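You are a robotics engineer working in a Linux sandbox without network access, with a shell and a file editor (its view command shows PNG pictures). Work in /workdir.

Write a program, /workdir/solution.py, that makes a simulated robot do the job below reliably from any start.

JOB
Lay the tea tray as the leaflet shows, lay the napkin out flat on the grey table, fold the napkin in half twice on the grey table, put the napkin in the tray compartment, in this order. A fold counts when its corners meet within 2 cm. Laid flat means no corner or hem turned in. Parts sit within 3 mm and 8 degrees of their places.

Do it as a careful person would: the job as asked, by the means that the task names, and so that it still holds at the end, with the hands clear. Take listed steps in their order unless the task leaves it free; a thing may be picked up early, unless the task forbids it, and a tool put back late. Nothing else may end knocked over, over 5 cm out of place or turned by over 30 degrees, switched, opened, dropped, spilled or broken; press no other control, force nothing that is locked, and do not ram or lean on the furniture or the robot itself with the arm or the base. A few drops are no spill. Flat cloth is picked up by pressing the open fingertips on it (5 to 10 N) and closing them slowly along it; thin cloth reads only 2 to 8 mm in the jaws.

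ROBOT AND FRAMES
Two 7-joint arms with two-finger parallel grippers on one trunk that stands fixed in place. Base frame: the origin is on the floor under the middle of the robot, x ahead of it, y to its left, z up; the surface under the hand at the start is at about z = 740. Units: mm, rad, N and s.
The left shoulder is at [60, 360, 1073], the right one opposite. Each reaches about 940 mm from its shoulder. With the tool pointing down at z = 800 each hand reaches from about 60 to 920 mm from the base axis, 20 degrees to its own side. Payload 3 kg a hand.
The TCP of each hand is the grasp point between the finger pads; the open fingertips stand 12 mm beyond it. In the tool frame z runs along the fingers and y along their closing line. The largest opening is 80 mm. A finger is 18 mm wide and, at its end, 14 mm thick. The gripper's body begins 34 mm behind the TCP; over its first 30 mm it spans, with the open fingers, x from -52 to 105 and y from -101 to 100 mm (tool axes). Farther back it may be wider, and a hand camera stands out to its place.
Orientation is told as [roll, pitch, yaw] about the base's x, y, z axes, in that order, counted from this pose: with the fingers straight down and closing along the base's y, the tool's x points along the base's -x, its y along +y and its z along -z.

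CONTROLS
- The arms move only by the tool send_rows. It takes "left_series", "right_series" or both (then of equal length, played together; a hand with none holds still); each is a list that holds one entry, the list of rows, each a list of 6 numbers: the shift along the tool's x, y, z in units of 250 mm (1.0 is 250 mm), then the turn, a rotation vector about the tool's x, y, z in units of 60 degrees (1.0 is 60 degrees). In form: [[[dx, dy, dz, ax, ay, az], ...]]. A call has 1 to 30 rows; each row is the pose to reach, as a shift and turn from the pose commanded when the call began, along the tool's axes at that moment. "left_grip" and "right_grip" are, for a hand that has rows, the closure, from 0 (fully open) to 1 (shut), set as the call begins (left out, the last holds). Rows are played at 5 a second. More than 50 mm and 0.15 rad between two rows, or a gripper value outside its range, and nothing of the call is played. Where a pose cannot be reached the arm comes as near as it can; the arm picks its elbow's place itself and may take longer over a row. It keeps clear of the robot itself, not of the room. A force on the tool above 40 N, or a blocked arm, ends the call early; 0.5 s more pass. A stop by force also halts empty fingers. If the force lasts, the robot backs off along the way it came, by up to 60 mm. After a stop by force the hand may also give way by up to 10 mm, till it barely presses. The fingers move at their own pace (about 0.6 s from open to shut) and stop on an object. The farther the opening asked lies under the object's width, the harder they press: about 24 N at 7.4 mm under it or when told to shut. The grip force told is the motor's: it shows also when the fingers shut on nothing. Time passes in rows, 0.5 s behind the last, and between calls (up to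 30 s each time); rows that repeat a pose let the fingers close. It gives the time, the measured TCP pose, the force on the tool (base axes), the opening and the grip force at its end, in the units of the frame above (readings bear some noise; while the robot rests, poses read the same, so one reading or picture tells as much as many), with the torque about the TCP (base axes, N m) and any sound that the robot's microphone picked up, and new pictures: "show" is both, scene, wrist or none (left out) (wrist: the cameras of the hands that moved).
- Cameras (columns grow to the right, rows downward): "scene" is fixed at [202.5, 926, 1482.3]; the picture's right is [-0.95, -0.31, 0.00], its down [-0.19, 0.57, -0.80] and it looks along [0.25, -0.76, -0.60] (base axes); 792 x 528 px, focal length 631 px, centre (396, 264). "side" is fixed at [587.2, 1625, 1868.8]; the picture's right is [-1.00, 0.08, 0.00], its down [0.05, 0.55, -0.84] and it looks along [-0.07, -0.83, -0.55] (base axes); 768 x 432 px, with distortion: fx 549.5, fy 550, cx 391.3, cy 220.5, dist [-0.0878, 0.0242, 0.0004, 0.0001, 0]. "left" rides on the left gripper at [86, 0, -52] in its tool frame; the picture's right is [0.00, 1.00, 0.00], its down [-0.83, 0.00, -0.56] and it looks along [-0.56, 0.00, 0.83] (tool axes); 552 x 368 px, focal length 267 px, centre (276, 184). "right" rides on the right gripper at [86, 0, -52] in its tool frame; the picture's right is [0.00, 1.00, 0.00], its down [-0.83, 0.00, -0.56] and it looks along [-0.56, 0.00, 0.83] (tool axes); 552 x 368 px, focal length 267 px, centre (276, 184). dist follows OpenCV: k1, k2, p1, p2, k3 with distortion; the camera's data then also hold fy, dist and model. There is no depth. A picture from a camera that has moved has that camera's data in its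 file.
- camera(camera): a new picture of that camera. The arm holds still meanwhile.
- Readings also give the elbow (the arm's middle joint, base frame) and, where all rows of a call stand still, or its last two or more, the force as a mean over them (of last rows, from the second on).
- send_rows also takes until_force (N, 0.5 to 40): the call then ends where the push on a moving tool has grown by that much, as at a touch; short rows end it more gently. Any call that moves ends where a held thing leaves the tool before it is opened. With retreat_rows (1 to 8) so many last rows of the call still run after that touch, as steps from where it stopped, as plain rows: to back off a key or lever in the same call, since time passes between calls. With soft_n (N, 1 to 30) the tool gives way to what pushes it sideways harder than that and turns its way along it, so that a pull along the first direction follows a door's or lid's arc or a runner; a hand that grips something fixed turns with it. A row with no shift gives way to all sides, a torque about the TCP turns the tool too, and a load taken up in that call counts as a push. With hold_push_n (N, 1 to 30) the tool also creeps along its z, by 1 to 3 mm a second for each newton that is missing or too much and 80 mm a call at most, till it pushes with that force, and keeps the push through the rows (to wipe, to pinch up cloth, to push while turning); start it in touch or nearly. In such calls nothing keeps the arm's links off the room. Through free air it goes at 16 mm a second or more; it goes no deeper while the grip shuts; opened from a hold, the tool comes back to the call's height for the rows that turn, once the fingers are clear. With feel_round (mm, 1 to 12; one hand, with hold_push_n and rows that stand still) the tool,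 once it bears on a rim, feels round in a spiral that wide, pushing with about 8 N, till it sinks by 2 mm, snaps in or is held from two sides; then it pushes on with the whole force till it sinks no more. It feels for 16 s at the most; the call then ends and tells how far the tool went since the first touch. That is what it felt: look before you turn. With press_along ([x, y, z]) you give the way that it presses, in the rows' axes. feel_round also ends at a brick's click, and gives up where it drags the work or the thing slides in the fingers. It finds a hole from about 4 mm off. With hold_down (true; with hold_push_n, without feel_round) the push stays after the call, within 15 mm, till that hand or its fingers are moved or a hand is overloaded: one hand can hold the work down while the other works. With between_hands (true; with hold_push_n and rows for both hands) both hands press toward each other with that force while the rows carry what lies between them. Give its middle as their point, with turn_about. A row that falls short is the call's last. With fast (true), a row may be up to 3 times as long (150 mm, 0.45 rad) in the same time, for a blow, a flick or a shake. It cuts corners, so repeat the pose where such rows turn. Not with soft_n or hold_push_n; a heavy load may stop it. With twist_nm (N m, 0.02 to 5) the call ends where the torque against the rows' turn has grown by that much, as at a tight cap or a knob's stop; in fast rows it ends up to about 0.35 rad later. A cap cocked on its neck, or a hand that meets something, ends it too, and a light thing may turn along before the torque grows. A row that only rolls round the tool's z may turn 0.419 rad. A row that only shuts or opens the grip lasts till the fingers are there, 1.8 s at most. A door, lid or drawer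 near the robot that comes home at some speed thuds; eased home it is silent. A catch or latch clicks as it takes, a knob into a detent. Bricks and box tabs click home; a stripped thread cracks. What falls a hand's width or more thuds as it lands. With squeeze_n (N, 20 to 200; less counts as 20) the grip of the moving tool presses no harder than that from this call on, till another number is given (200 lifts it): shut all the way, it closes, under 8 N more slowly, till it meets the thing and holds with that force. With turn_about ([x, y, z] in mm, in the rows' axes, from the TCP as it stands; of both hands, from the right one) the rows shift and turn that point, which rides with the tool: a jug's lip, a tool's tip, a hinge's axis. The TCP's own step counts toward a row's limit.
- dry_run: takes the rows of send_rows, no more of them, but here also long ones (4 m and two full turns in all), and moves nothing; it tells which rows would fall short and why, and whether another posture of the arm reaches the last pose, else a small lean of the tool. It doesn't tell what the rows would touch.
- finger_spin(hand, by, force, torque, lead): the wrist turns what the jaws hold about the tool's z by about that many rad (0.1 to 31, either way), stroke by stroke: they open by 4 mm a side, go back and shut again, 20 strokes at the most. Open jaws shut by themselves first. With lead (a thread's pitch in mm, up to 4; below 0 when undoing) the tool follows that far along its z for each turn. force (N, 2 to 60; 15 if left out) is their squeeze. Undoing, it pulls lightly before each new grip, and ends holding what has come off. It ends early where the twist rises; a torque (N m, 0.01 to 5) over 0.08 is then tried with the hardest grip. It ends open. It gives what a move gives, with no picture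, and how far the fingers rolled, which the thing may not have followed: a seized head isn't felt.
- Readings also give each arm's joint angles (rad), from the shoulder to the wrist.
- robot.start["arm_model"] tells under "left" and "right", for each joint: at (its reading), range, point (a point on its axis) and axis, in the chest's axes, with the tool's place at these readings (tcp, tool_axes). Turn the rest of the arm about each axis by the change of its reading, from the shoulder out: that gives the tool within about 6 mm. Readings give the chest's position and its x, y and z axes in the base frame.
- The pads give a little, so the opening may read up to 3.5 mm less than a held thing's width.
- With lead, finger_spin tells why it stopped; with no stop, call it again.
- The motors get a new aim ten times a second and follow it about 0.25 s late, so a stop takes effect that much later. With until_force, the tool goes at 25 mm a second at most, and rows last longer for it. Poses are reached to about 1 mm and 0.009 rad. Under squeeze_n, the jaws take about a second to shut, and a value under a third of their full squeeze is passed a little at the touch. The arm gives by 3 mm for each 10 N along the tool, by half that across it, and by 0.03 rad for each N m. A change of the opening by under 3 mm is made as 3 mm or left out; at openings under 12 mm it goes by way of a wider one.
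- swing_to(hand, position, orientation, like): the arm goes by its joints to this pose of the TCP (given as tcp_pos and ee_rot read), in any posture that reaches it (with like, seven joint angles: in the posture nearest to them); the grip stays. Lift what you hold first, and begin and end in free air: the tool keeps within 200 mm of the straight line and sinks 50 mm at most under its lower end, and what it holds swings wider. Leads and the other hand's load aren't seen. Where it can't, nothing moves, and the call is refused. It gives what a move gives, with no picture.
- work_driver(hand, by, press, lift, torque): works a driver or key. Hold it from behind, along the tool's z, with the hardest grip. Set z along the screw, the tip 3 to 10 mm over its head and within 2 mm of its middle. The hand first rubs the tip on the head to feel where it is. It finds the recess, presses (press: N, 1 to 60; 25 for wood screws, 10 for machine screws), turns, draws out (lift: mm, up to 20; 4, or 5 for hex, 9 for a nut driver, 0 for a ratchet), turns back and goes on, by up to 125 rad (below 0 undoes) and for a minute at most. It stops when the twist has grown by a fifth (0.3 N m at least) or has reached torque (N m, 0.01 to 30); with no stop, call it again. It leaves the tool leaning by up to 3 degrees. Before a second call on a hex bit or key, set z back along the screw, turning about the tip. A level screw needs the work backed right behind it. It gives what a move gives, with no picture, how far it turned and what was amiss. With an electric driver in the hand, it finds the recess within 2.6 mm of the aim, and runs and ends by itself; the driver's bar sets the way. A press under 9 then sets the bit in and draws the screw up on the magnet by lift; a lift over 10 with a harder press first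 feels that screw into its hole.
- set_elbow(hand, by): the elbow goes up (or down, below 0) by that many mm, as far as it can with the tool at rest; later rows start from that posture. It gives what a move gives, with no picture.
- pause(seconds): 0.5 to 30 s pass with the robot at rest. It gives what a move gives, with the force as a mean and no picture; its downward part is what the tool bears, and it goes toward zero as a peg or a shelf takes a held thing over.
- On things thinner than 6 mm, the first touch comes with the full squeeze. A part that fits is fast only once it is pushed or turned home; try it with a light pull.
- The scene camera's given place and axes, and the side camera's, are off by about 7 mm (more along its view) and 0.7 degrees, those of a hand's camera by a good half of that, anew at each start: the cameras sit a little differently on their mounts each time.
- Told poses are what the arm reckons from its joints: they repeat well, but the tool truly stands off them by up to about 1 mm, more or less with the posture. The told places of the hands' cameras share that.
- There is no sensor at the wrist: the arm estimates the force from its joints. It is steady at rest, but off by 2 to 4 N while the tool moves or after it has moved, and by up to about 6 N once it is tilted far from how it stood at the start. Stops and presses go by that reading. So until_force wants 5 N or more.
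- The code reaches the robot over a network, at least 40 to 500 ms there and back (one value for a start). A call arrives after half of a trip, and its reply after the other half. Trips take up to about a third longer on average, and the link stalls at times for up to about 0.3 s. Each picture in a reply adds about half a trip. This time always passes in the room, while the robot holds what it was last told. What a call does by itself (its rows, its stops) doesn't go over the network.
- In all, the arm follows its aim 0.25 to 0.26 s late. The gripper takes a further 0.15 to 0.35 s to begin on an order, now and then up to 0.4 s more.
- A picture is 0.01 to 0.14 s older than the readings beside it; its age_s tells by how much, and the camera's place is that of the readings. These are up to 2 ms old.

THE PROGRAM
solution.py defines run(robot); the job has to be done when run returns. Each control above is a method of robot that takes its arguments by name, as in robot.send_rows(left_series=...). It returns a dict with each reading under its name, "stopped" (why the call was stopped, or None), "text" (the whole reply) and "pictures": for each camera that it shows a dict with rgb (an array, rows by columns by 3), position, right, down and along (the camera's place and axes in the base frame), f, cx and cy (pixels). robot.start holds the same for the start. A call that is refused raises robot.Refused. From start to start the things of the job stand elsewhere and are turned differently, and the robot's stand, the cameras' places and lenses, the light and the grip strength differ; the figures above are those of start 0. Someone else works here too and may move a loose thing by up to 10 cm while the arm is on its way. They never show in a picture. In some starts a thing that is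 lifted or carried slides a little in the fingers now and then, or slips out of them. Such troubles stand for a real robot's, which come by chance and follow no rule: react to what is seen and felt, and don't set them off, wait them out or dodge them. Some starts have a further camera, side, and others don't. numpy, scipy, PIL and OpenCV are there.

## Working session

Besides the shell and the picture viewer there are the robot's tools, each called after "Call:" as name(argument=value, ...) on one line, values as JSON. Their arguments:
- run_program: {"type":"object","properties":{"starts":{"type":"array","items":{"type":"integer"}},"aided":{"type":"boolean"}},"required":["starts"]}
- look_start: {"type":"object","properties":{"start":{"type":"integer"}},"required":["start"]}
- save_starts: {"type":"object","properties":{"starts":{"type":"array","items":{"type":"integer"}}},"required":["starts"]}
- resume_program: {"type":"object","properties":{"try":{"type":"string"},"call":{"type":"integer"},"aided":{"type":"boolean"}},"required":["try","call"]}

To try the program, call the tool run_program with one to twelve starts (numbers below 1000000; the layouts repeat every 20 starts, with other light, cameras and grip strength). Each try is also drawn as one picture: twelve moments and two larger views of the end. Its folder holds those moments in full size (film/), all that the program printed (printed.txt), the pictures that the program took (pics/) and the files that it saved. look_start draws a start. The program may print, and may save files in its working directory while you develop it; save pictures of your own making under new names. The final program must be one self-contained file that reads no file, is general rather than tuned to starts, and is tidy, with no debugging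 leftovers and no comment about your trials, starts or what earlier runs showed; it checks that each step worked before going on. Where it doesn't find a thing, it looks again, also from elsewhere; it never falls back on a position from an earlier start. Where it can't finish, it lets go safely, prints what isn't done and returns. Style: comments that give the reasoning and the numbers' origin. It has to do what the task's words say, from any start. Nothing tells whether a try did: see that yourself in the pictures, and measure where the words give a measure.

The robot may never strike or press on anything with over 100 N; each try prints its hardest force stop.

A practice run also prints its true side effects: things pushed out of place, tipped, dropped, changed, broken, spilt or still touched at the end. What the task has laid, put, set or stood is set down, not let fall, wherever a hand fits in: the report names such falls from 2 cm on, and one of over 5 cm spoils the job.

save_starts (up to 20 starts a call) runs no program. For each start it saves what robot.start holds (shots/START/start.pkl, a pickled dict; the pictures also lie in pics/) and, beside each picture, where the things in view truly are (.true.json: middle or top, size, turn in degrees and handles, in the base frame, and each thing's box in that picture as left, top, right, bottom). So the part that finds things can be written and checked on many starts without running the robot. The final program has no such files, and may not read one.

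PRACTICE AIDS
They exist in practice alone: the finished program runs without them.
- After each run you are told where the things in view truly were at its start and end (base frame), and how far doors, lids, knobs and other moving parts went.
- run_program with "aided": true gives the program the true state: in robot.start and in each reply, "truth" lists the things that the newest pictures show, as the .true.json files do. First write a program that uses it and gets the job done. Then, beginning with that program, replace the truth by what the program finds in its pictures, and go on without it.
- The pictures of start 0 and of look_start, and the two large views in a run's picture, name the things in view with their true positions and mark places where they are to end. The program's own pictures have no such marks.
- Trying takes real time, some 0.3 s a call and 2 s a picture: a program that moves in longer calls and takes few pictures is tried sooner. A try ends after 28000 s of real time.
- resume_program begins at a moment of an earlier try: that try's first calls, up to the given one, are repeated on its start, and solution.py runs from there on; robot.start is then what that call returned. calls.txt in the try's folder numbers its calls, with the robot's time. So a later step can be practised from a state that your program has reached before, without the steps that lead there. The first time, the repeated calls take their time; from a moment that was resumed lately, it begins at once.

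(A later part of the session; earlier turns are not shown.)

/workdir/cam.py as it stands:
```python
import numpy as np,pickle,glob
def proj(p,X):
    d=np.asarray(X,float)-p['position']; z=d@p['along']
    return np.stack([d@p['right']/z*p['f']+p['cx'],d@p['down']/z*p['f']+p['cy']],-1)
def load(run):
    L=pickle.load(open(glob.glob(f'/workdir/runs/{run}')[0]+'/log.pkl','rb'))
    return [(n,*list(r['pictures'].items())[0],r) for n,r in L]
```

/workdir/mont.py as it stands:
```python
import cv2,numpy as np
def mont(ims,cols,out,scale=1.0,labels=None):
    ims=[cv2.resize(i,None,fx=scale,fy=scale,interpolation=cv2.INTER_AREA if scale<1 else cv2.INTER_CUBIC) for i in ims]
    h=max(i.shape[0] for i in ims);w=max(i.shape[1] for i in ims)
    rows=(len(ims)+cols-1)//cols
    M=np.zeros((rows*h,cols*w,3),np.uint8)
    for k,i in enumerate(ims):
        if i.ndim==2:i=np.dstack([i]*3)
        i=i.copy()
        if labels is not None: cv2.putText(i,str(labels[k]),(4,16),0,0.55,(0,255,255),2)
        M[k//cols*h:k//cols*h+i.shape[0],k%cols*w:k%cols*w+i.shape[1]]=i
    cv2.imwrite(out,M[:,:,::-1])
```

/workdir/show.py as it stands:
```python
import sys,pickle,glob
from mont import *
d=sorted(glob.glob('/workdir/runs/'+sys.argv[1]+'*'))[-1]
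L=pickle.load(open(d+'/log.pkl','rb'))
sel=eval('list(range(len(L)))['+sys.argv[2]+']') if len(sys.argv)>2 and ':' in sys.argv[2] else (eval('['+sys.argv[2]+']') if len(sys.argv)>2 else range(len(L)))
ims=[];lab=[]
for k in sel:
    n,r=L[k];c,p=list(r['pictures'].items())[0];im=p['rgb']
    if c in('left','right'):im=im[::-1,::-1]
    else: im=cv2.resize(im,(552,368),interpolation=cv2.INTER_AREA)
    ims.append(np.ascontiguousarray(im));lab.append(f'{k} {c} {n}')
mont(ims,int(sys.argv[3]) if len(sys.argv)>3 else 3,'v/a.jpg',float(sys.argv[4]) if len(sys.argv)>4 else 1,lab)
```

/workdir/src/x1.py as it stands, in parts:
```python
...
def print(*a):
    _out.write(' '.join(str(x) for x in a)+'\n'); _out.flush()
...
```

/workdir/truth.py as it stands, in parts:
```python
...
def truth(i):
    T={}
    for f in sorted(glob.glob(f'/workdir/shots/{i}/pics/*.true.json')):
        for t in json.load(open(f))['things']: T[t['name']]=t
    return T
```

View /workdir/v/a.jpg

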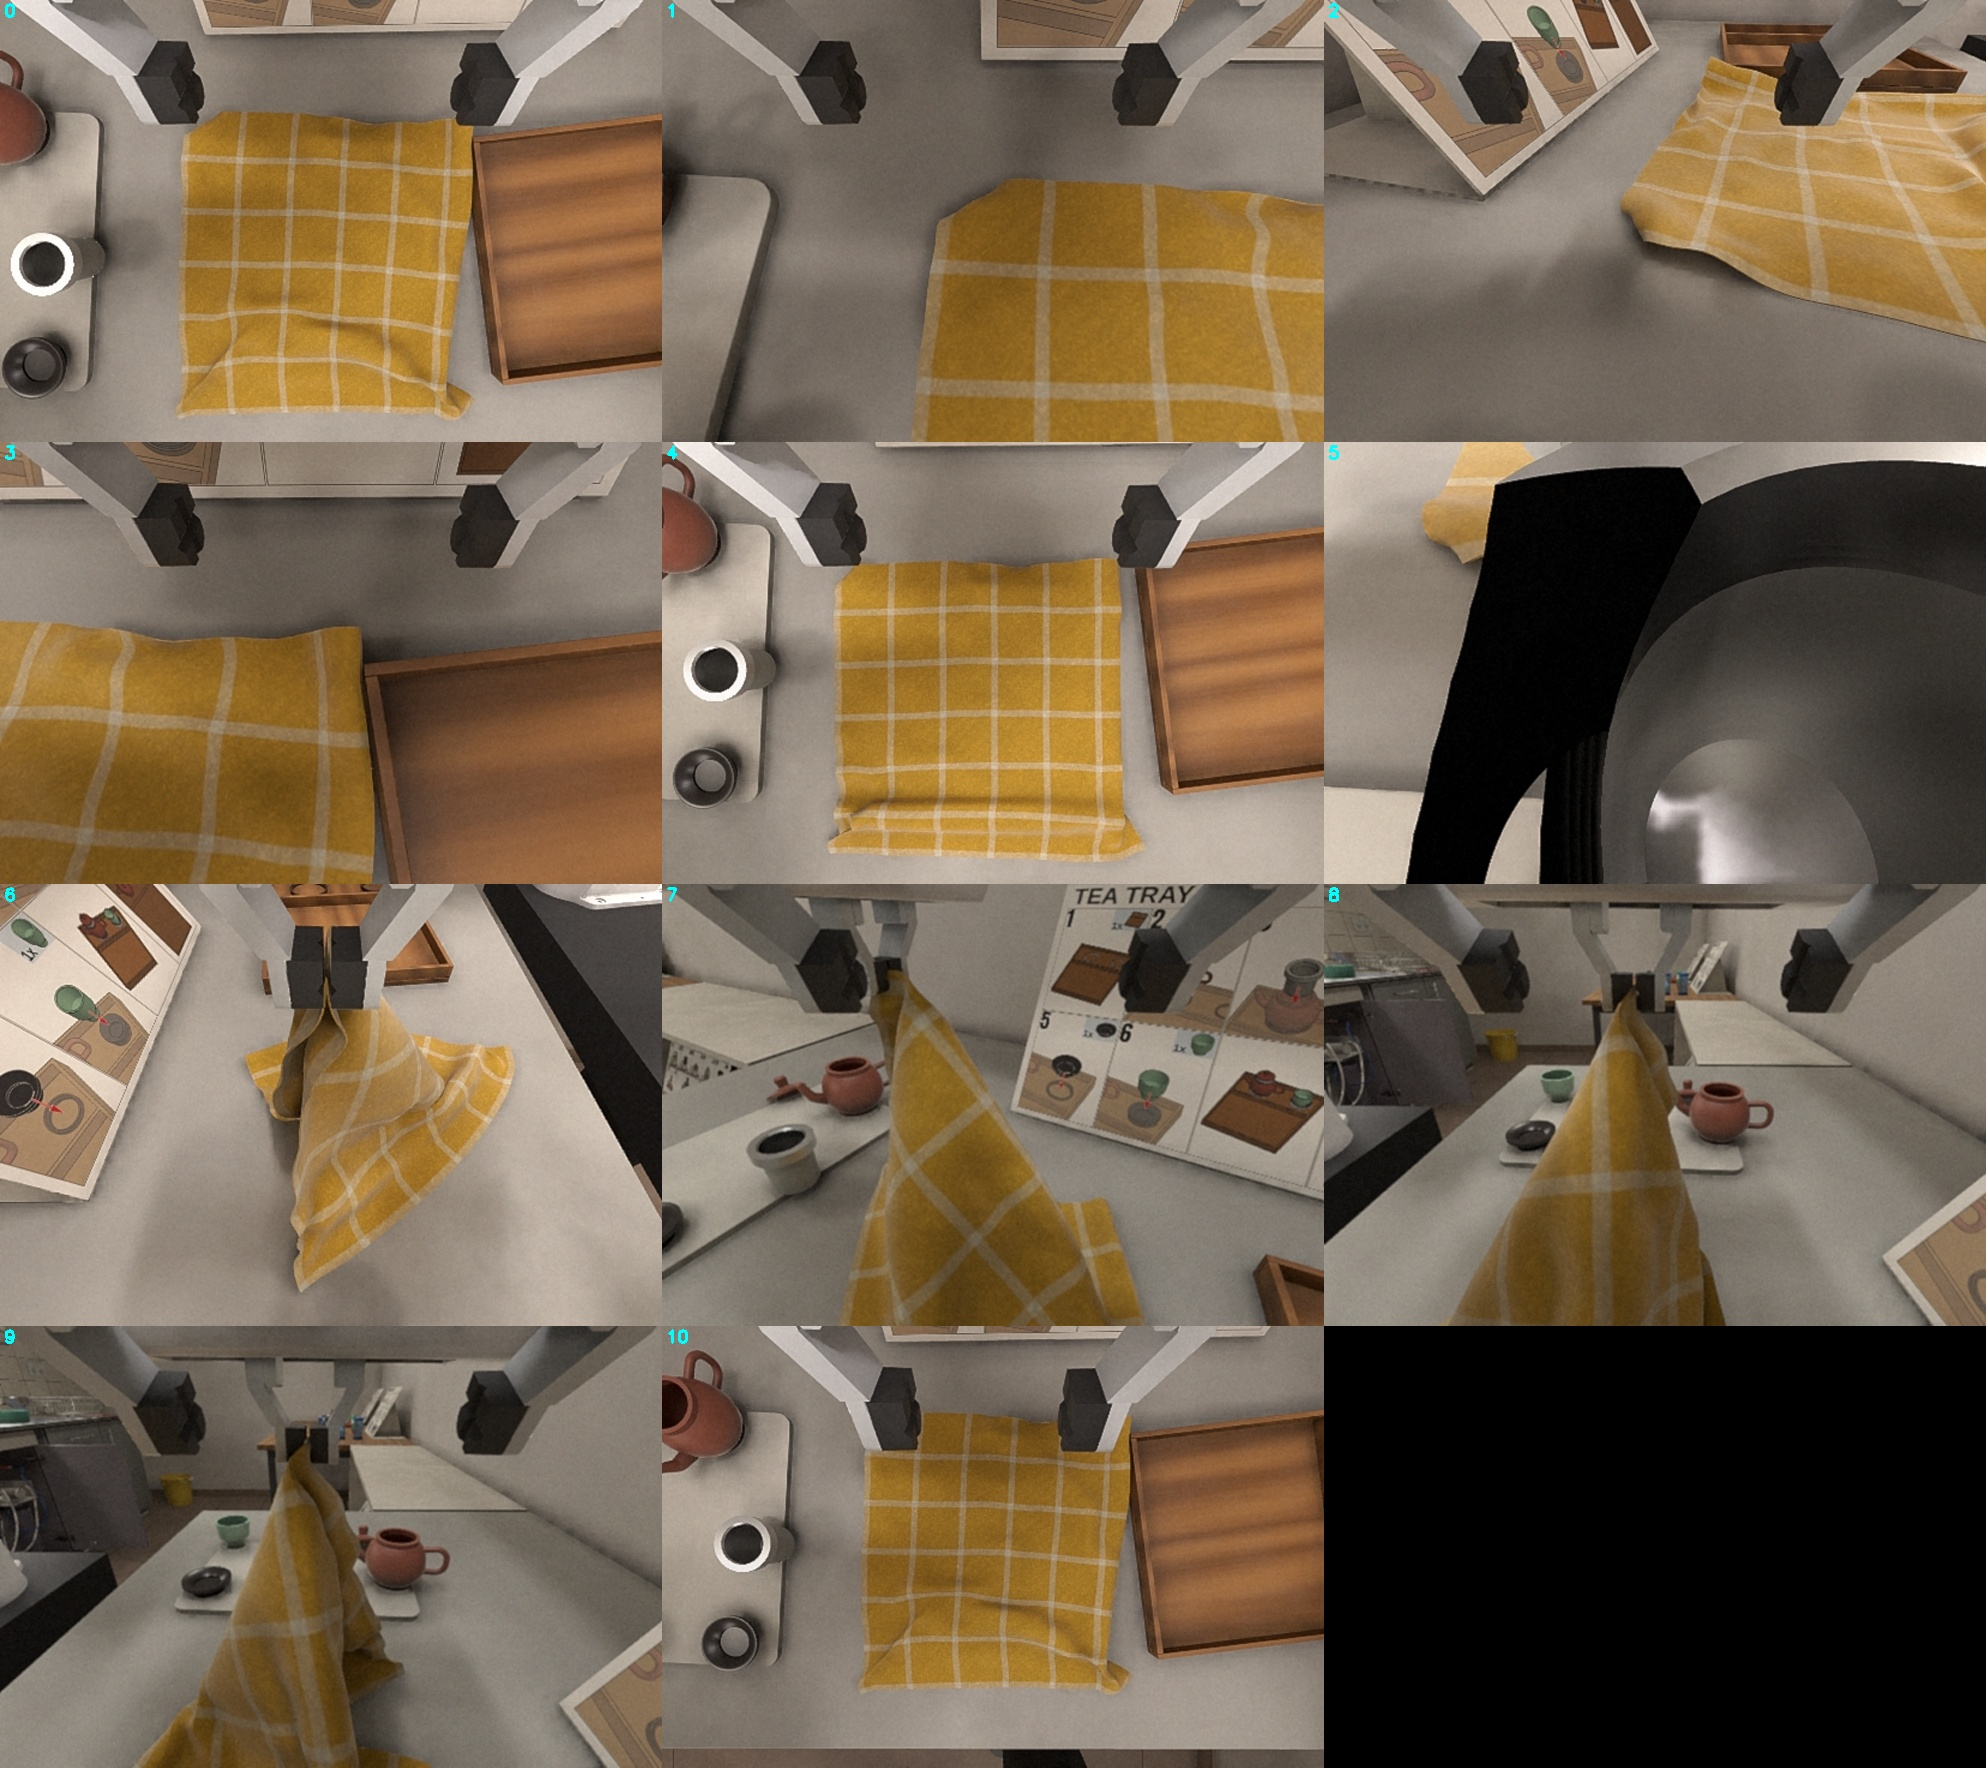

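```bash
cd /workdir && python3 -c "
import pickle,numpy as np
s=pickle.load(open('shots/0/start.pkl','rb'))
print(s.keys()); print(s['arm_model']); print(s['text'][:1500])
from cam import *
L=load('016_start12'); print(L[3][3]['state']); print({k:v for k,v in L[3][2].items() if k!='rgb'})
"; cat runs/015_start3/calls.txt | sed -n 105,120p
```

```text
dict_keys(['stopped', 'text', 'clock', 'left_tcp_pos', 'left_ee_rot', 'left_force', 'left_torque', 'left_width', 'left_grip_force', 'left_joint angles', 'left_elbow', 'right_tcp_pos', 'right_ee_rot', 'right_force', 'right_torque', 'right_width', 'right_grip_force', 'right_joint angles', 'right_elbow', 'chest position', 'chest axes', 'pictures', 'arm_model'])
{'left': {'at': [0.21817, -0.06999, 0.08954, 2.12721, 0.00681, 1.08367, 0.30421], 'range': [[-2.86234, 2.86234], [-1.72788, 1.72788], [-2.86234, 2.86234], [0.10472, 3.03687], [-2.86234, 2.86234], [-0.57596, 3.12414], [-3.64774, 2.07694]], 'point': [[60.0, 360.0, 0.0], [60.0, 360.0, 0.0], [38.4, 364.8, 315.2], [116.9, 339.8, 321.0], [477.3, 226.0, 214.2], [477.3, 226.0, 214.2], [561.3, 199.7, 107.3]], 'axis': [[0.0, 0.0, -1.0], [0.2165, 0.9763, 0.0], [0.0682, -0.0151, -0.9976], [0.3027, 0.9531, 0.0062], [-0.8432, 0.2648, 0.4678], [0.2997, 0.954, 0.0002], [-0.0003, -0.0001, 1.0]], 'slides': [False, False, False, False, False, False, False], 'tcp': [561.3, 199.7, 7.3], 'tool_axes': [[-1.0, 0.0002, -0.0003], [0.0002, 1.0, 0.0001], [0.0003, 0.0001, -1.0]]}, 'right': {'at': [0.10036, -0.34016, 0.09512, 2.47802, 0.03735, 1.00234, 0.17017], 'range': [[-2.86234, 2.86234], [-1.72788, 1.72788], [-2.86234, 2.86234], [0.10472, 3.03687], [-2.86234, 2.86234], [-0.57596, 3.12414], [-3.64774, 2.07694]], 'point': [[60.0, -360.0, 0.0], [60.0, -360.0, 0.0], [-44.9, -370.6, 297.9], [31.3, -355.0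, 325.3], [393.5, -289.7, 188.1], [393.5, -289.7, 188.1], [480.3, -274.9, 81.2]], 'axis': [[0.0, 0.0, 1.0], [-0.1002, 0.995, 0.0], [-0.332, -0.0334, 0.9427], [-0.1889, 0.9815, -0.0317], [0.8307, 0.1425, -0.5381], [-0.1692, 0.9856, -0.0002], [0.0003, -0.0002, -1.0]], 'slides': [False, False, False, False, False, False, False], 'tcp': [480.3, -274.9, -18.8], 'tool_axes': [[-1.0, 0.0001, -0.0003], [0.0001, 1.0, -0.0002], [0.0003, -0.0002, -1.0]]}}
clock: 0.0
left_tcp_pos: [561.4, 199.8, 1080.3]
left_ee_rot: [0.0, 0.0, 0.0]
left_force: [0.0, 0.0, 0.0]
left_torque: [0.0, 0.0, 0.0]
left_width: 79.9
left_grip_force: 0.1
left_joint angles: [0.218, -0.07, 0.089, 2.128, 0.007, 1.084, 0.304]
left_elbow: [117.2, 339.8, 1394.0]
right_tcp_pos: [480.3, -274.9, 1054.4]
right_ee_rot: [0.0, 0.0, 0.0]
right_force: [0.0, 0.0, 0.0]
right_torque: [0.0, 0.0, 0.0]
right_width: 79.9
right_grip_force: 0.1
right_joint angles: [0.101, -0.34, 0.096, 2.478, 0.037, 1.002, 0.169]
right_elbow: [30.9, -355.0, 1397.9]
chest position: [-0.1, -0.1, 1073.1]
chest axes: [[1.0, 0.0, 0.0], [0.0, 1.0, 0.0], [0.0, 0.0, 1.0]]
{'stopped': None, 'text': "clock: 4.4\nleft_tcp_pos: [522.8, 99.3, 1037.9]\nleft_ee_rot: [0.011, 0.597, 0.009]\nleft_force: [1.5, 0.1, -2.6]\nleft_torque: [-0.14, 0.24, -0.06]\nleft_width: 80.1\nleft_grip_force: 0.1\nleft_joint angles: [0.265, 0.326, 0.178, 1.696, 0.187, 1.67, 0.422]\nleft_elbow: [227.9, 299.1, 1346.0]\nright_tcp_pos: [447.8, -388.8, 1015.9]\nright_ee_rot: [-0.002, 0.147, 0.904]\nright_force: [-1.3, -0.1, -0.4]\nright_torque: [0.1, -0.15, -0.13]\nright_width: 80.1\nright_grip_force: 0.1\nright_joint angles: [0.042, -0.367, -0.07, 2.59, -0.169, 1.011, -0.829]\nright_elbow: [24.0, -367.0, 1397.9]\nleft joints allow a turn about the tool's z of: [4.189, -1.745]\nright joints allow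 a turn about the tool's z of: [3.84, -2.967]\nchest position: [0.2, 0.3, 1073.0]\nchest axes: [[1.0, -0.0001, -0.0002], [0.0001, 1.0, -0.0003], [0.0002, 0.0003, 1.0]]", 'clock': 4.4, 'left_tcp_pos': [522.8, 99.3, 1037.9], 'left_ee_rot': [0.011, 0.597, 0.009], 'left_force': [1.5, 0.1, -2.6], 'left_torque': [-0.14, 0.24, -0.06], 'left_width': 80.1, 'left_grip_force': 0.1, 'left_joint angles': [0.265, 0.326, 0.178, 1.696, 0.187, 1.67, 0.422], 'left_elbow': [227.9, 299.1, 1346.0], 'right_tcp_pos': [447.8, -388.8, 1015.9], 'right_ee_rot': [-0.002, 0.147, 0.904], 'right_force': [-1.3, -0.1, -0.4], 'right_torque': [0.1, -0.15, -0.13], 'right_width': 80.1, 'right_grip_force': 0.1, 'right_joint angles': [0.042, -0.367, -0.07, 2.59, -0.169, 1.011, -0.829], 'right_elbow': [24.0, -367.0, 1397.9], "left joints allow a turn about the tool's z of": [4.189, -1.745], "right joints allow a turn about the tool's z of": [3.84, -2.967], 'chest position': [0.2, 0.3, 1073.0], 'chest axes': [[1.0, -0.0001, -0.0002], [0.0001, 1.0, -0.0003], [0.0002, 0.0003, 1.0]]}
{'position': array([ 480. ,   99.4, 1130. ]), 'right': array([-0.0028,  1.    ,  0.0078]), 'down': array([1.0e+00, 2.8e-03, 3.0e-04]), 'along': array([ 3.0e-04,  7.8e-03, -1.0e+00]), 'f': 267.0, 'cx': 276.0, 'cy': 184.0, 'age_s': 0.027}
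105 133.0 s send_rows
106 134.0 s send_rows
107 134.8 s send_rows
108 137.2 s send_rows
109 138.1 s send_rows
110 140.2 s swing_to
111 143.3 s send_rows
112 143.4 s camera
113 146.5 s send_rows
114 147.7 s send_rows
115 148.6 s send_rows
116 150.0 s send_rows
117 151.4 s send_rows
118 152.8 s send_rows
119 158.6 s send_rows
120 158.8 s camera
```

```bash
cd /workdir && cat > src/core.py <<'EOF'
import itertools
from collections import namedtuple

import cv2
import numpy as np
from scipy import ndimage
from scipy.optimize import least_squares
from scipy.spatial.transform import Rotation

# ---------------------------------------------------------------- geometry

LEFT, RIGHT = HANDS = ("left", "right")
OTHER = {LEFT: RIGHT, RIGHT: LEFT}
SIDE = {LEFT: 1.0, RIGHT: -1.0}
UP = np.array([0.0, 0.0, 1.0])
FINGERS_DOWN = np.diag([-1.0, 1.0, -1.0])  # tool axes at roll = pitch = yaw = 0
Pose = namedtuple("Pose", "p R")


class Failed(Exception):
    """A step that cannot be completed; the text says why."""


def vec(*values):
    return np.array(values, float)


def norm(v):
    return np.linalg.norm(v, axis=-1)


def unit(v):
    return v / np.maximum(norm(v), 1e-9)[..., None]


def wrap(angle):
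    return (angle + np.pi) % (2 * np.pi) - np.pi


def heading(angle):
    return np.stack([np.cos(angle), np.sin(angle)], -1)


def bearing(v):
    return np.arctan2(v[..., 1], v[..., 0])


def across(v):
    """The level vector v turned a quarter turn to its left."""
    return np.stack([-v[..., 1], v[..., 0]], -1)


def at(xy, z):
    xy = np.asarray(xy, float)[..., :2]
    return np.concatenate([xy, np.broadcast_to(z, xy.shape[:-1])[..., None]], -1)


def turn(rotation_vector):
    return Rotation.from_rotvec(rotation_vector).as_matrix()


def tipped(lean):
    """Rotation that tips the vertical toward `lean`, by the length of `lean` in rad."""
    return turn([-lean[1], lean[0], 0.0])


def lean_of(axis):
    return unit(axis[:2]) * np.arccos(np.clip(axis[2], -1, 1))


def attitude(yaw, lean=(0.0, 0.0)):
    """Tool axes: fingers down, turned by `yaw`, then the wrist tipped toward `lean`."""
    return tipped(lean) @ turn(yaw * UP) @ FINGERS_DOWN


def shifted(pose, by):
    return Pose(pose.p + by, pose.R)


# ---------------------------------------------------------------- arms

SHOULDER = {hand: vec(60, 360 * SIDE[hand], 1073) for hand in HANDS}
# From arm_model: the wrist lies 207 mm behind the TCP, and the last joint turns
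# 2.86 rad either way from a middle that is 0.785 rad inward of the arm's bearing.
WRIST_BACK, YAW_SPAN, YAW_MIDDLE = 207.0, 2.86, 0.785
TIP = 12.0  # fingertips beyond the TCP


def yaw_and_lean(hand, pose):
    """Inverse of attitude(), with the yaw unwrapped into the last joint's range.

    Also gives how far that yaw is from the middle of the range.
    """
    lean = lean_of(-pose.R[:, 2])
    yaw = bearing((tipped(lean).T @ pose.R @ FINGERS_DOWN)[:, 0])
    wrist = pose.p - WRIST_BACK * pose.R[:, 2]
    middle = bearing(wrist - SHOULDER[hand]) - SIDE[hand] * YAW_MIDDLE
    return middle + wrap(yaw - middle), lean, abs(wrap(yaw - middle))


def between(hand, a, b, shares):
    """Poses part of the way from a to b, turning the way round that the last joint allows."""
    (yaw_a, lean_a, _), (yaw_b, lean_b, _) = yaw_and_lean(hand, a), yaw_and_lean(hand, b)
    return [Pose(a.p + s * (b.p - a.p), attitude(yaw_a + s * (yaw_b - yaw_a), lean_a + s * (lean_b - lean_a)))
            for s in shares]


def rows_needed(hand, a, b, step):
    (yaw_a, lean_a, _), (yaw_b, lean_b, _) = yaw_and_lean(hand, a), yaw_and_lean(hand, b)
    angle = np.hypot(abs(yaw_b - yaw_a) + 0.4 * norm(lean_b - lean_a), norm(lean_b - lean_a))
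    return int(max(norm(b.p - a.p) / step, angle / 0.14)) + 1  # a row may turn 0.15 rad


class Arms:
    """Moves the two hands through poses given in the base frame."""

    def __init__(self, robot):
        self.robot = robot
        self.reading = robot.start

    def pose(self, hand):
        R = Rotation.from_euler("xyz", self.reading[hand + "_ee_rot"]).as_matrix() @ FINGERS_DOWN
        return Pose(vec(*self.reading[hand + "_tcp_pos"]), R)

    def width(self, hand):
        return self.reading[hand + "_width"]

    def force(self, hand):
        return vec(*self.reading.get(hand + "_mean force", self.reading[hand + "_force"]))

    def series(self, paths):
        arguments = {}
        for hand, path in paths.items():
            now = self.pose(hand)
            arguments[hand + "_series"] = [[
                [*(now.R.T @ (pose.p - now.p) / 250),
                 *(Rotation.from_matrix(now.R.T @ pose.R).as_rotvec() / (np.pi / 3))] for pose in path]]
        return arguments

    def play(self, paths, opening=None, **options):
        """One call of send_rows. True if it was neither stopped nor fell short."""
        arguments = self.series(paths)
        if opening is not None:
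            arguments.update({hand + "_grip": float(np.clip(1 - opening / 80, 0, 1)) for hand in paths})
        self.reading = self.robot.send_rows(**arguments, **options)
        return self.reading["stopped"] is None and not any("out of reach" in key for key in self.reading)

    def trace(self, goals, step):
        """Rows through each hand's waypoints; the hands pass their waypoints together."""
        goals = {hand: [goal] if isinstance(goal, Pose) else list(goal) for hand, goal in goals.items()}
        paths = {hand: [self.pose(hand)] for hand in goals}
        for leg in zip(*goals.values()):
            count = max(rows_needed(hand, paths[hand][-1], goal, step) for hand, goal in zip(goals, leg))
            for hand, goal in zip(goals, leg):
                paths[hand] += between(hand, paths[hand][-1], goal, np.arange(1, count + 1) / count)
        return {hand: path[1:] for hand, path in paths.items()}

    def move(self, goals, step=47.0, opening=None, **options):
        """Straight moves of `step` mm a row (50 allowed), in calls of 30 rows."""
        paths = self.trace(goals, step)
        for first in range(0, len(next(iter(paths.values()))), 30):
            if not self.play({hand: path[first:first + 30] for hand, path in paths.items()}, opening, **options):
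                return False
        return True

    def shift(self, hands, by, **options):
        return self.move({hand: shifted(self.pose(hand), by) for hand in hands}, **options)

    def rest(self, hands, rows, **options):
        return self.play({hand: [self.pose(hand)] * rows for hand in hands}, **options)
EOF
cat > src/dev.py <<'EOF'

# ---- dev harness
import pickle as _pk, time as _tm, traceback as _tb
np.set_printoptions(suppress=True,precision=1,linewidth=220)
_out=open('out.txt','w')
def dbg(*a):
    _out.write(' '.join(('%.3g'%x if abs(x)<100 else '%.1f'%x) if isinstance(x,(float,np.floating)) else str(x) for x in a)+'\n'); _out.flush()
class Spy:
    def __init__(s,robot):
        s._r=robot; s.Refused=robot.Refused; s.log=[]; s.n=0; s.tag=''; s.truth={}
        s.start=robot.start
        if 'left_tcp_pos' not in s.start: s.start=robot.pause(seconds=0.5); s.n+=1
        s.state=s.start; s._t(s.start); s.t0=_tm.time(); s.tl=_tm.process_time()
    def _t(s,r):
        for t in r.get('truth') or []: s.truth[t['name']]=t
    def __getattr__(s,name):
        f=getattr(s._r,name)
        def g(**k):
            cpu=_tm.process_time()-s.tl
            try: r=f(**k)
            except s.Refused as e:
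                s.n+=1; dbg('  #%d'%s.n,name,'REFUSED',str(e)[:300]); s.tl=_tm.process_time(); raise
            s.n+=1; s._t(r)
            if 'clock' in r: s.state={a:b for a,b in r.items() if a not in('pictures','truth','text')}
            txt=''
            if 'clock' in r:
                for h in HANDS:
                    if h+'_series' in k or k.get('hand')==h or name=='pause':
                        txt+=' %s%s%s w%.1f F%s'%(h[0].upper(),np.round(r[h+'_tcp_pos'],1).tolist(),np.round(r[h+'_ee_rot'],2).tolist(),r[h+'_width'],r.get(h+'_mean force',r[h+'_force']))
                txt=txt.replace(', ',',')+' t%.1f'%r['clock']
            ex={a:b for a,b in k.items() if 'series' not in a and a not in('position','orientation')}
            bad={a:b for a,b in r.items() if 'reach' in a or 'short' in a or 'sound' in a or 'heard' in a or 'micro' in a}
            dbg('  #%d'%s.n,name,ex or '',txt,r['stopped'] or '',bad or '','rt%.0f'%(_tm.time()-s.t0),'cpu%.1f'%cpu if cpu>.5 else '')
            for c,p in (r.get('pictures') or {}).items():
                s.log.append(('#%d %s'%(s.n,s.tag),{'pictures':{c:p},'state':s.state,'truth':r.get('truth')}))
            s.tl=_tm.process_time()
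            return r
        return g
    def nap(s):
        t=s.truth['napkin']; c=np.array(t['own_corners'])
        dbg('NAP',c.astype(int).tolist(),t['lies_open'],t['top_z'],norm(c-np.roll(c,-1,0)),{k:v for k,v in t.items() if k not in('name','centre','corners','own_corners','lies_open','top_z','box')} or ''); return c
_run=run
def run(robot):
    global SPY
    SPY=Spy(robot)
    try: _run(SPY)
    except Exception:
        dbg(_tb.format_exc()); print(_tb.format_exc()[-400:])
    finally: _pk.dump(SPY.log,open('log.pkl','wb'))
EOF
cat > src/xl.py <<'EOF'

def look(a,h,tag=''):
    SPY.tag=tag; r=a.robot.camera(camera=h); SPY.tag=''; return r
def eye(target,dist,yaw,tilt=0):
    R=attitude(yaw,(0.596-tilt)*heading(yaw)); al=R@vec(-.5614,0,.8275)
    return Pose(np.array(target,float)-al*dist-R@vec(86,0,-52),R)
def press(a,h,push=8):
    for k in range(3):
        a.rest([h],4,hold_push_n=push)
        if a.force(h)[2]>push-1.5: break
def pinch(a,G,w,push=8,pics=True):
    a.move({h:Pose(at(g.p,800),g.R) for h,g in G.items()},opening=w)
    a.move({h:Pose(at(g.p,757),g.R) for h,g in G.items()})
    for h in G:
        press(a,h,push)
        if pics: look(a,h,'pressed')
    a.rest(list(G),2,opening=0,hold_push_n=push)
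    for h in G:
        if pics: look(a,h,'shut %.1f'%a.width(h))
def top(a,m,h=LEFT,d=360):
    a.move({h:eye(at(m,740),d,0)},opening=80); look(a,h,'top'); return SPY.nap()
EOF
cat > x.sh <<'EOF'
#!/bin/bash
# usage: x.sh < experiment ; builds solution.py from core + helpers + experiment + harness
cat src/core.py src/xl.py - src/dev.py > solution.py && python3 -m py_compile solution.py
EOF
chmod +x x.sh; ./x.sh <<'EOF'
def run(robot):
    a=Arms(robot)
    look(a,LEFT); c=SPY.nap()
    # press on the dog-ear and drag inward
    R=attitude(-0.8)
    a.move({LEFT:[Pose(vec(570,255,820),R),Pose(vec(570,255,757),R)]},opening=0)
    press(a,LEFT,4); look(a,LEFT,'press'); SPY.nap()
    for k in range(2):
        a.shift([LEFT],vec(-20,-20,0),step=6,hold_push_n=4); look(a,LEFT,'drag'); SPY.nap()
    a.shift([LEFT],vec(0,0,60)); 
    a.move({LEFT:eye((560,240,740),170,-1.5,0.3)},opening=80); look(a,LEFT,'close'); SPY.nap()
    # press on turned hem and drag inward
    R=attitude(1.57)
    a.move({LEFT:Pose(vec(500,350,950),attitude(0))})
    a.move({RIGHT:[Pose(vec(560,-8,820),R),Pose(vec(560,-8,757),R)]},opening=0)
    press(a,RIGHT,8); look(a,RIGHT,'press'); SPY.nap()
    for k in range(2):
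        a.shift([RIGHT],vec(0,30,0),step=6,hold_push_n=8); look(a,RIGHT,'drag'); SPY.nap()
    a.shift([RIGHT],vec(0,0,60)); 
    a.move({RIGHT:eye((540,20,740),170,1.5,0.3)},opening=80); look(a,RIGHT,'close'); SPY.nap()
    a.move({RIGHT:Pose(vec(450,-300,980),attitude(0.5))})
    top(a,(440,110))
EOF
```

```text
(no output)
```

Call:
resume_program(try="015_start3", call=111, aided=true)

```text
start 3: the program ran to its end; ended at 176 s after 27 calls; force stops 0; side effects: none; picture: runs/017_start3/film.png
truly, at the start (base frame, mm): tea tray middle [483.0, -212.0, 752.0], turned -173.0 degrees; clay teapot middle [591.0, 406.0, 779.0], turned -15.0 degrees; tea infuser middle [464.0, 343.0, 773.0], turned 162.0 degrees; teapot lid middle [561.0, 522.0, 761.0], turned -18.0 degrees; cup saucer middle [360.0, 383.0, 756.0], turned 175.0 degrees; tea cup middle [359.0, 509.0, 769.0], turned 139.0 degrees; napkin middle [467.0, 115.0, 760.0], its own corners [[383.0, 98.0, 741.0], [424.0, 194.0, 741.0], [499.0, 193.0, 741.0], [505.0, 2.0, 741.0]], 25% lying open; grey table top [585.0, 58.0, 740.0], turned 90.0 degrees; tray compartment top [476.0, -158.0, 748.0], turned -173.0 degrees; leaflet middle [790.0, 18.0, 873.0], turned -89.0 degrees
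truly, at the end (base frame, mm): tea tray middle [483.0, -212.0, 752.0], turned -173.0 degrees; clay teapot middle [591.0, 406.0, 779.0], turned -15.0 degrees; tea infuser middle [464.0, 343.0, 773.0], turned 162.0 degrees; teapot lid middle [561.0, 522.0, 761.0], turned -18.0 degrees; cup saucer middle [360.0, 383.0, 756.0], turned 175.0 degrees; tea cup middle [359.0, 509.0, 769.0], turned 139.0 degrees; napkin middle [417.0, 119.0, 744.0], its own corners [[273.0, 273.0, 741.0], [538.0, 224.0, 741.0], [577.0, 55.0, 745.0], [296.0, -48.0, 747.0]], 74% lying open; grey table top [585.0, 58.0, 740.0], turned 90.0 degrees; tray compartment top [476.0, -158.0, 748.0], turned -173.0 degrees; leaflet middle [790.0, 18.0, 873.0], turned -89.0 degrees; white parts board middle [473.0, 427.0, 744.0], turned -93.0 degrees
```

```bash
cd /workdir && cat runs/017_start3/out.txt | cut -c1-200; python3 show.py 017_start3 0: 4 0.9
```

```text
  #1 camera {'camera': 'left'}    rt1 
NAP [[275, 274, 741], [557, 253, 740], [572, 4, 746], [283, -48, 747]] 0.85 759.0 [282.8 249.5 293.6 322.2] 
  #2 send_rows {'left_grip': 1.0}  L[569.3,253.8,757.2][-0.0,-0.0,-0.8] w0.0 F[0.0,2.9,2.2] t146.3   rt3 
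  #3 send_rows {'hold_push_n': 4}  L[569.2,254.0,755.3][-0.0,-0.0,-0.8] w0.0 F[-0.97,2.15,1.79] t147.7   rt8 
  #4 send_rows {'hold_push_n': 4}  L[569.2,253.9,754.0][-0.0,0.0,-0.8] w0.0 F[-1.88,0.74,2.73] t149.2   rt12 
  #5 camera {'camera': 'left'}    rt13 
NAP [[275, 274, 741], [558, 253, 740], [572, 4, 746], [283, -48, 747]] 0.85 759.0 [283.8 249.5 293.6 322.2] 
  #6 send_rows {'hold_push_n': 4}  L[549.4,234.9,753.7][-0.0,-0.0,-0.8] w0.0 F[0.5,1.2,4.2] t151.0   rt18 
  #7 camera {'camera': 'left'}    rt19 
NAP [[275, 274, 741], [538, 235, 740], [572, 4, 746], [283, -48, 747]] 0.81 760.0 [265.9 233.6 293.6 322.2] 
  #8 send_rows {'hold_push_n': 4}  L[529.8,214.5,753.7][-0.0,-0.0,-0.8] w0.0 F[1.5,3.4,7.2] t152.8   rt23 
  #9 camera {'camera': 'left'}    rt23 
NAP [[275, 274, 741], [519, 214, 740], [572, 4, 746], [283, -48, 747]] 0.79 769.0 [251.3 216.7 293.6 322.2] 
  #10 send_rows   L[528.6,214.2,812.1][-0.0,-0.0,-0.8] w0.0 F[0.3,1.5,0.0] t154.0   rt25 
  #11 send_rows {'left_grip': 0.0}  L[561.8,223.7,828.0][0.0,0.3,-1.5] w80.2 F[-3.7,-0.3,-0.2] t156.1   rt27 
  #12 camera {'camera': 'left'}    rt28 
NAP [[275, 274, 741], [527, 219, 741], [572, 4, 746], [283, -48, 747]] 0.8 766.0 [257.9 219.7 293.6 322.2] 
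  #13 send_rows   L[499.4,349.3,949.4][-0.0,0.0,0.0] w80.2 F[0.3,-0.8,-0.3] t159.3   rt31 
  #14 send_rows {'right_grip': 1.0}  R[559.5,-6.8,757.4][0.0,0.0,1.57] w0.0 F[-0.7,-0.3,1.8] t161.9   rt33 
  #15 send_rows {'hold_push_n': 8}  R[560.0,-6.8,753.8][-0.0,0.0,1.57] w0.0 F[-1.24,-0.28,4.1] t163.3   rt35 
  #16 send_rows {'hold_push_n': 8}  R[559.9,-6.9,753.8][-0.0,0.0,1.57] w0.0 F[-1.47,-0.27,7.24] t164.8   rt38 
  #17 camera {'camera': 'right'}    rt39 
NAP [[275, 274, 741], [527, 219, 741], [574, 5, 740], [283, -48, 747]] 0.8 766.0 [257.9 219.1 295.9 322.2] 
  #18 send_rows {'hold_push_n': 8}  R[560.9,22.4,753.9][-0.0,0.0,1.57] w0.0 F[0.3,-2.4,8.1] t166.8   rt45 
  #19 camera {'camera': 'right'}    rt46 
NAP [[275, 274, 741], [527, 219, 741], [575, 34, 740], [285, -48, 747]] 0.76 766.0 [257.9 191.1 301.5 322.2] 
  #20 send_rows {'hold_push_n': 8}  R[560.8,52.1,754.0][-0.0,0.0,1.57] w0.0 F[1.0,-2.3,8.4] t168.8   rt50 
  #21 camera {'camera': 'right'}    rt51 
NAP [[273, 273, 741], [538, 224, 741], [575, 64, 740], [296, -48, 747]] 0.73 764.0 [269.5 164.2 300.7 321.9] 
  #22 send_rows   R[559.2,51.9,809.5][0.0,0.0,1.57] w0.0 F[0.9,-0.6,-0.4] t170.0   rt53 
  #23 send_rows {'right_grip': 0.0}  R[541.7,36.5,828.3][-0.0,0.29,1.49] w79.8 F[0.3,-1.3,-0.4] t171.3   rt54 
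  #24 camera {'camera': 'right'}    rt55 
NAP [[273, 273, 741], [538, 224, 741], [577, 55, 745], [296, -48, 747]] 0.74 764.0 [269.5 173.5 299.3 321.9] 
  #25 send_rows   R[451.3,-299.6,980.8][0.0,0.0,0.51] w79.8 F[0.3,1.6,0.4] t173.9   rt56 
  #26 send_rows {'left_grip': 0.0}  L[481.6,110.4,1008.6][0.01,0.6,0.0] w80.2 F[-0.6,1.5,0.9] t175.7   rt57 
  #27 camera {'camera': 'left'}    rt58 
NAP [[273, 273, 741], [538, 224, 741], [577, 55, 745], [296, -48, 747]] 0.74 764.0 [269.5 173.5 299.3 321.9] 
```

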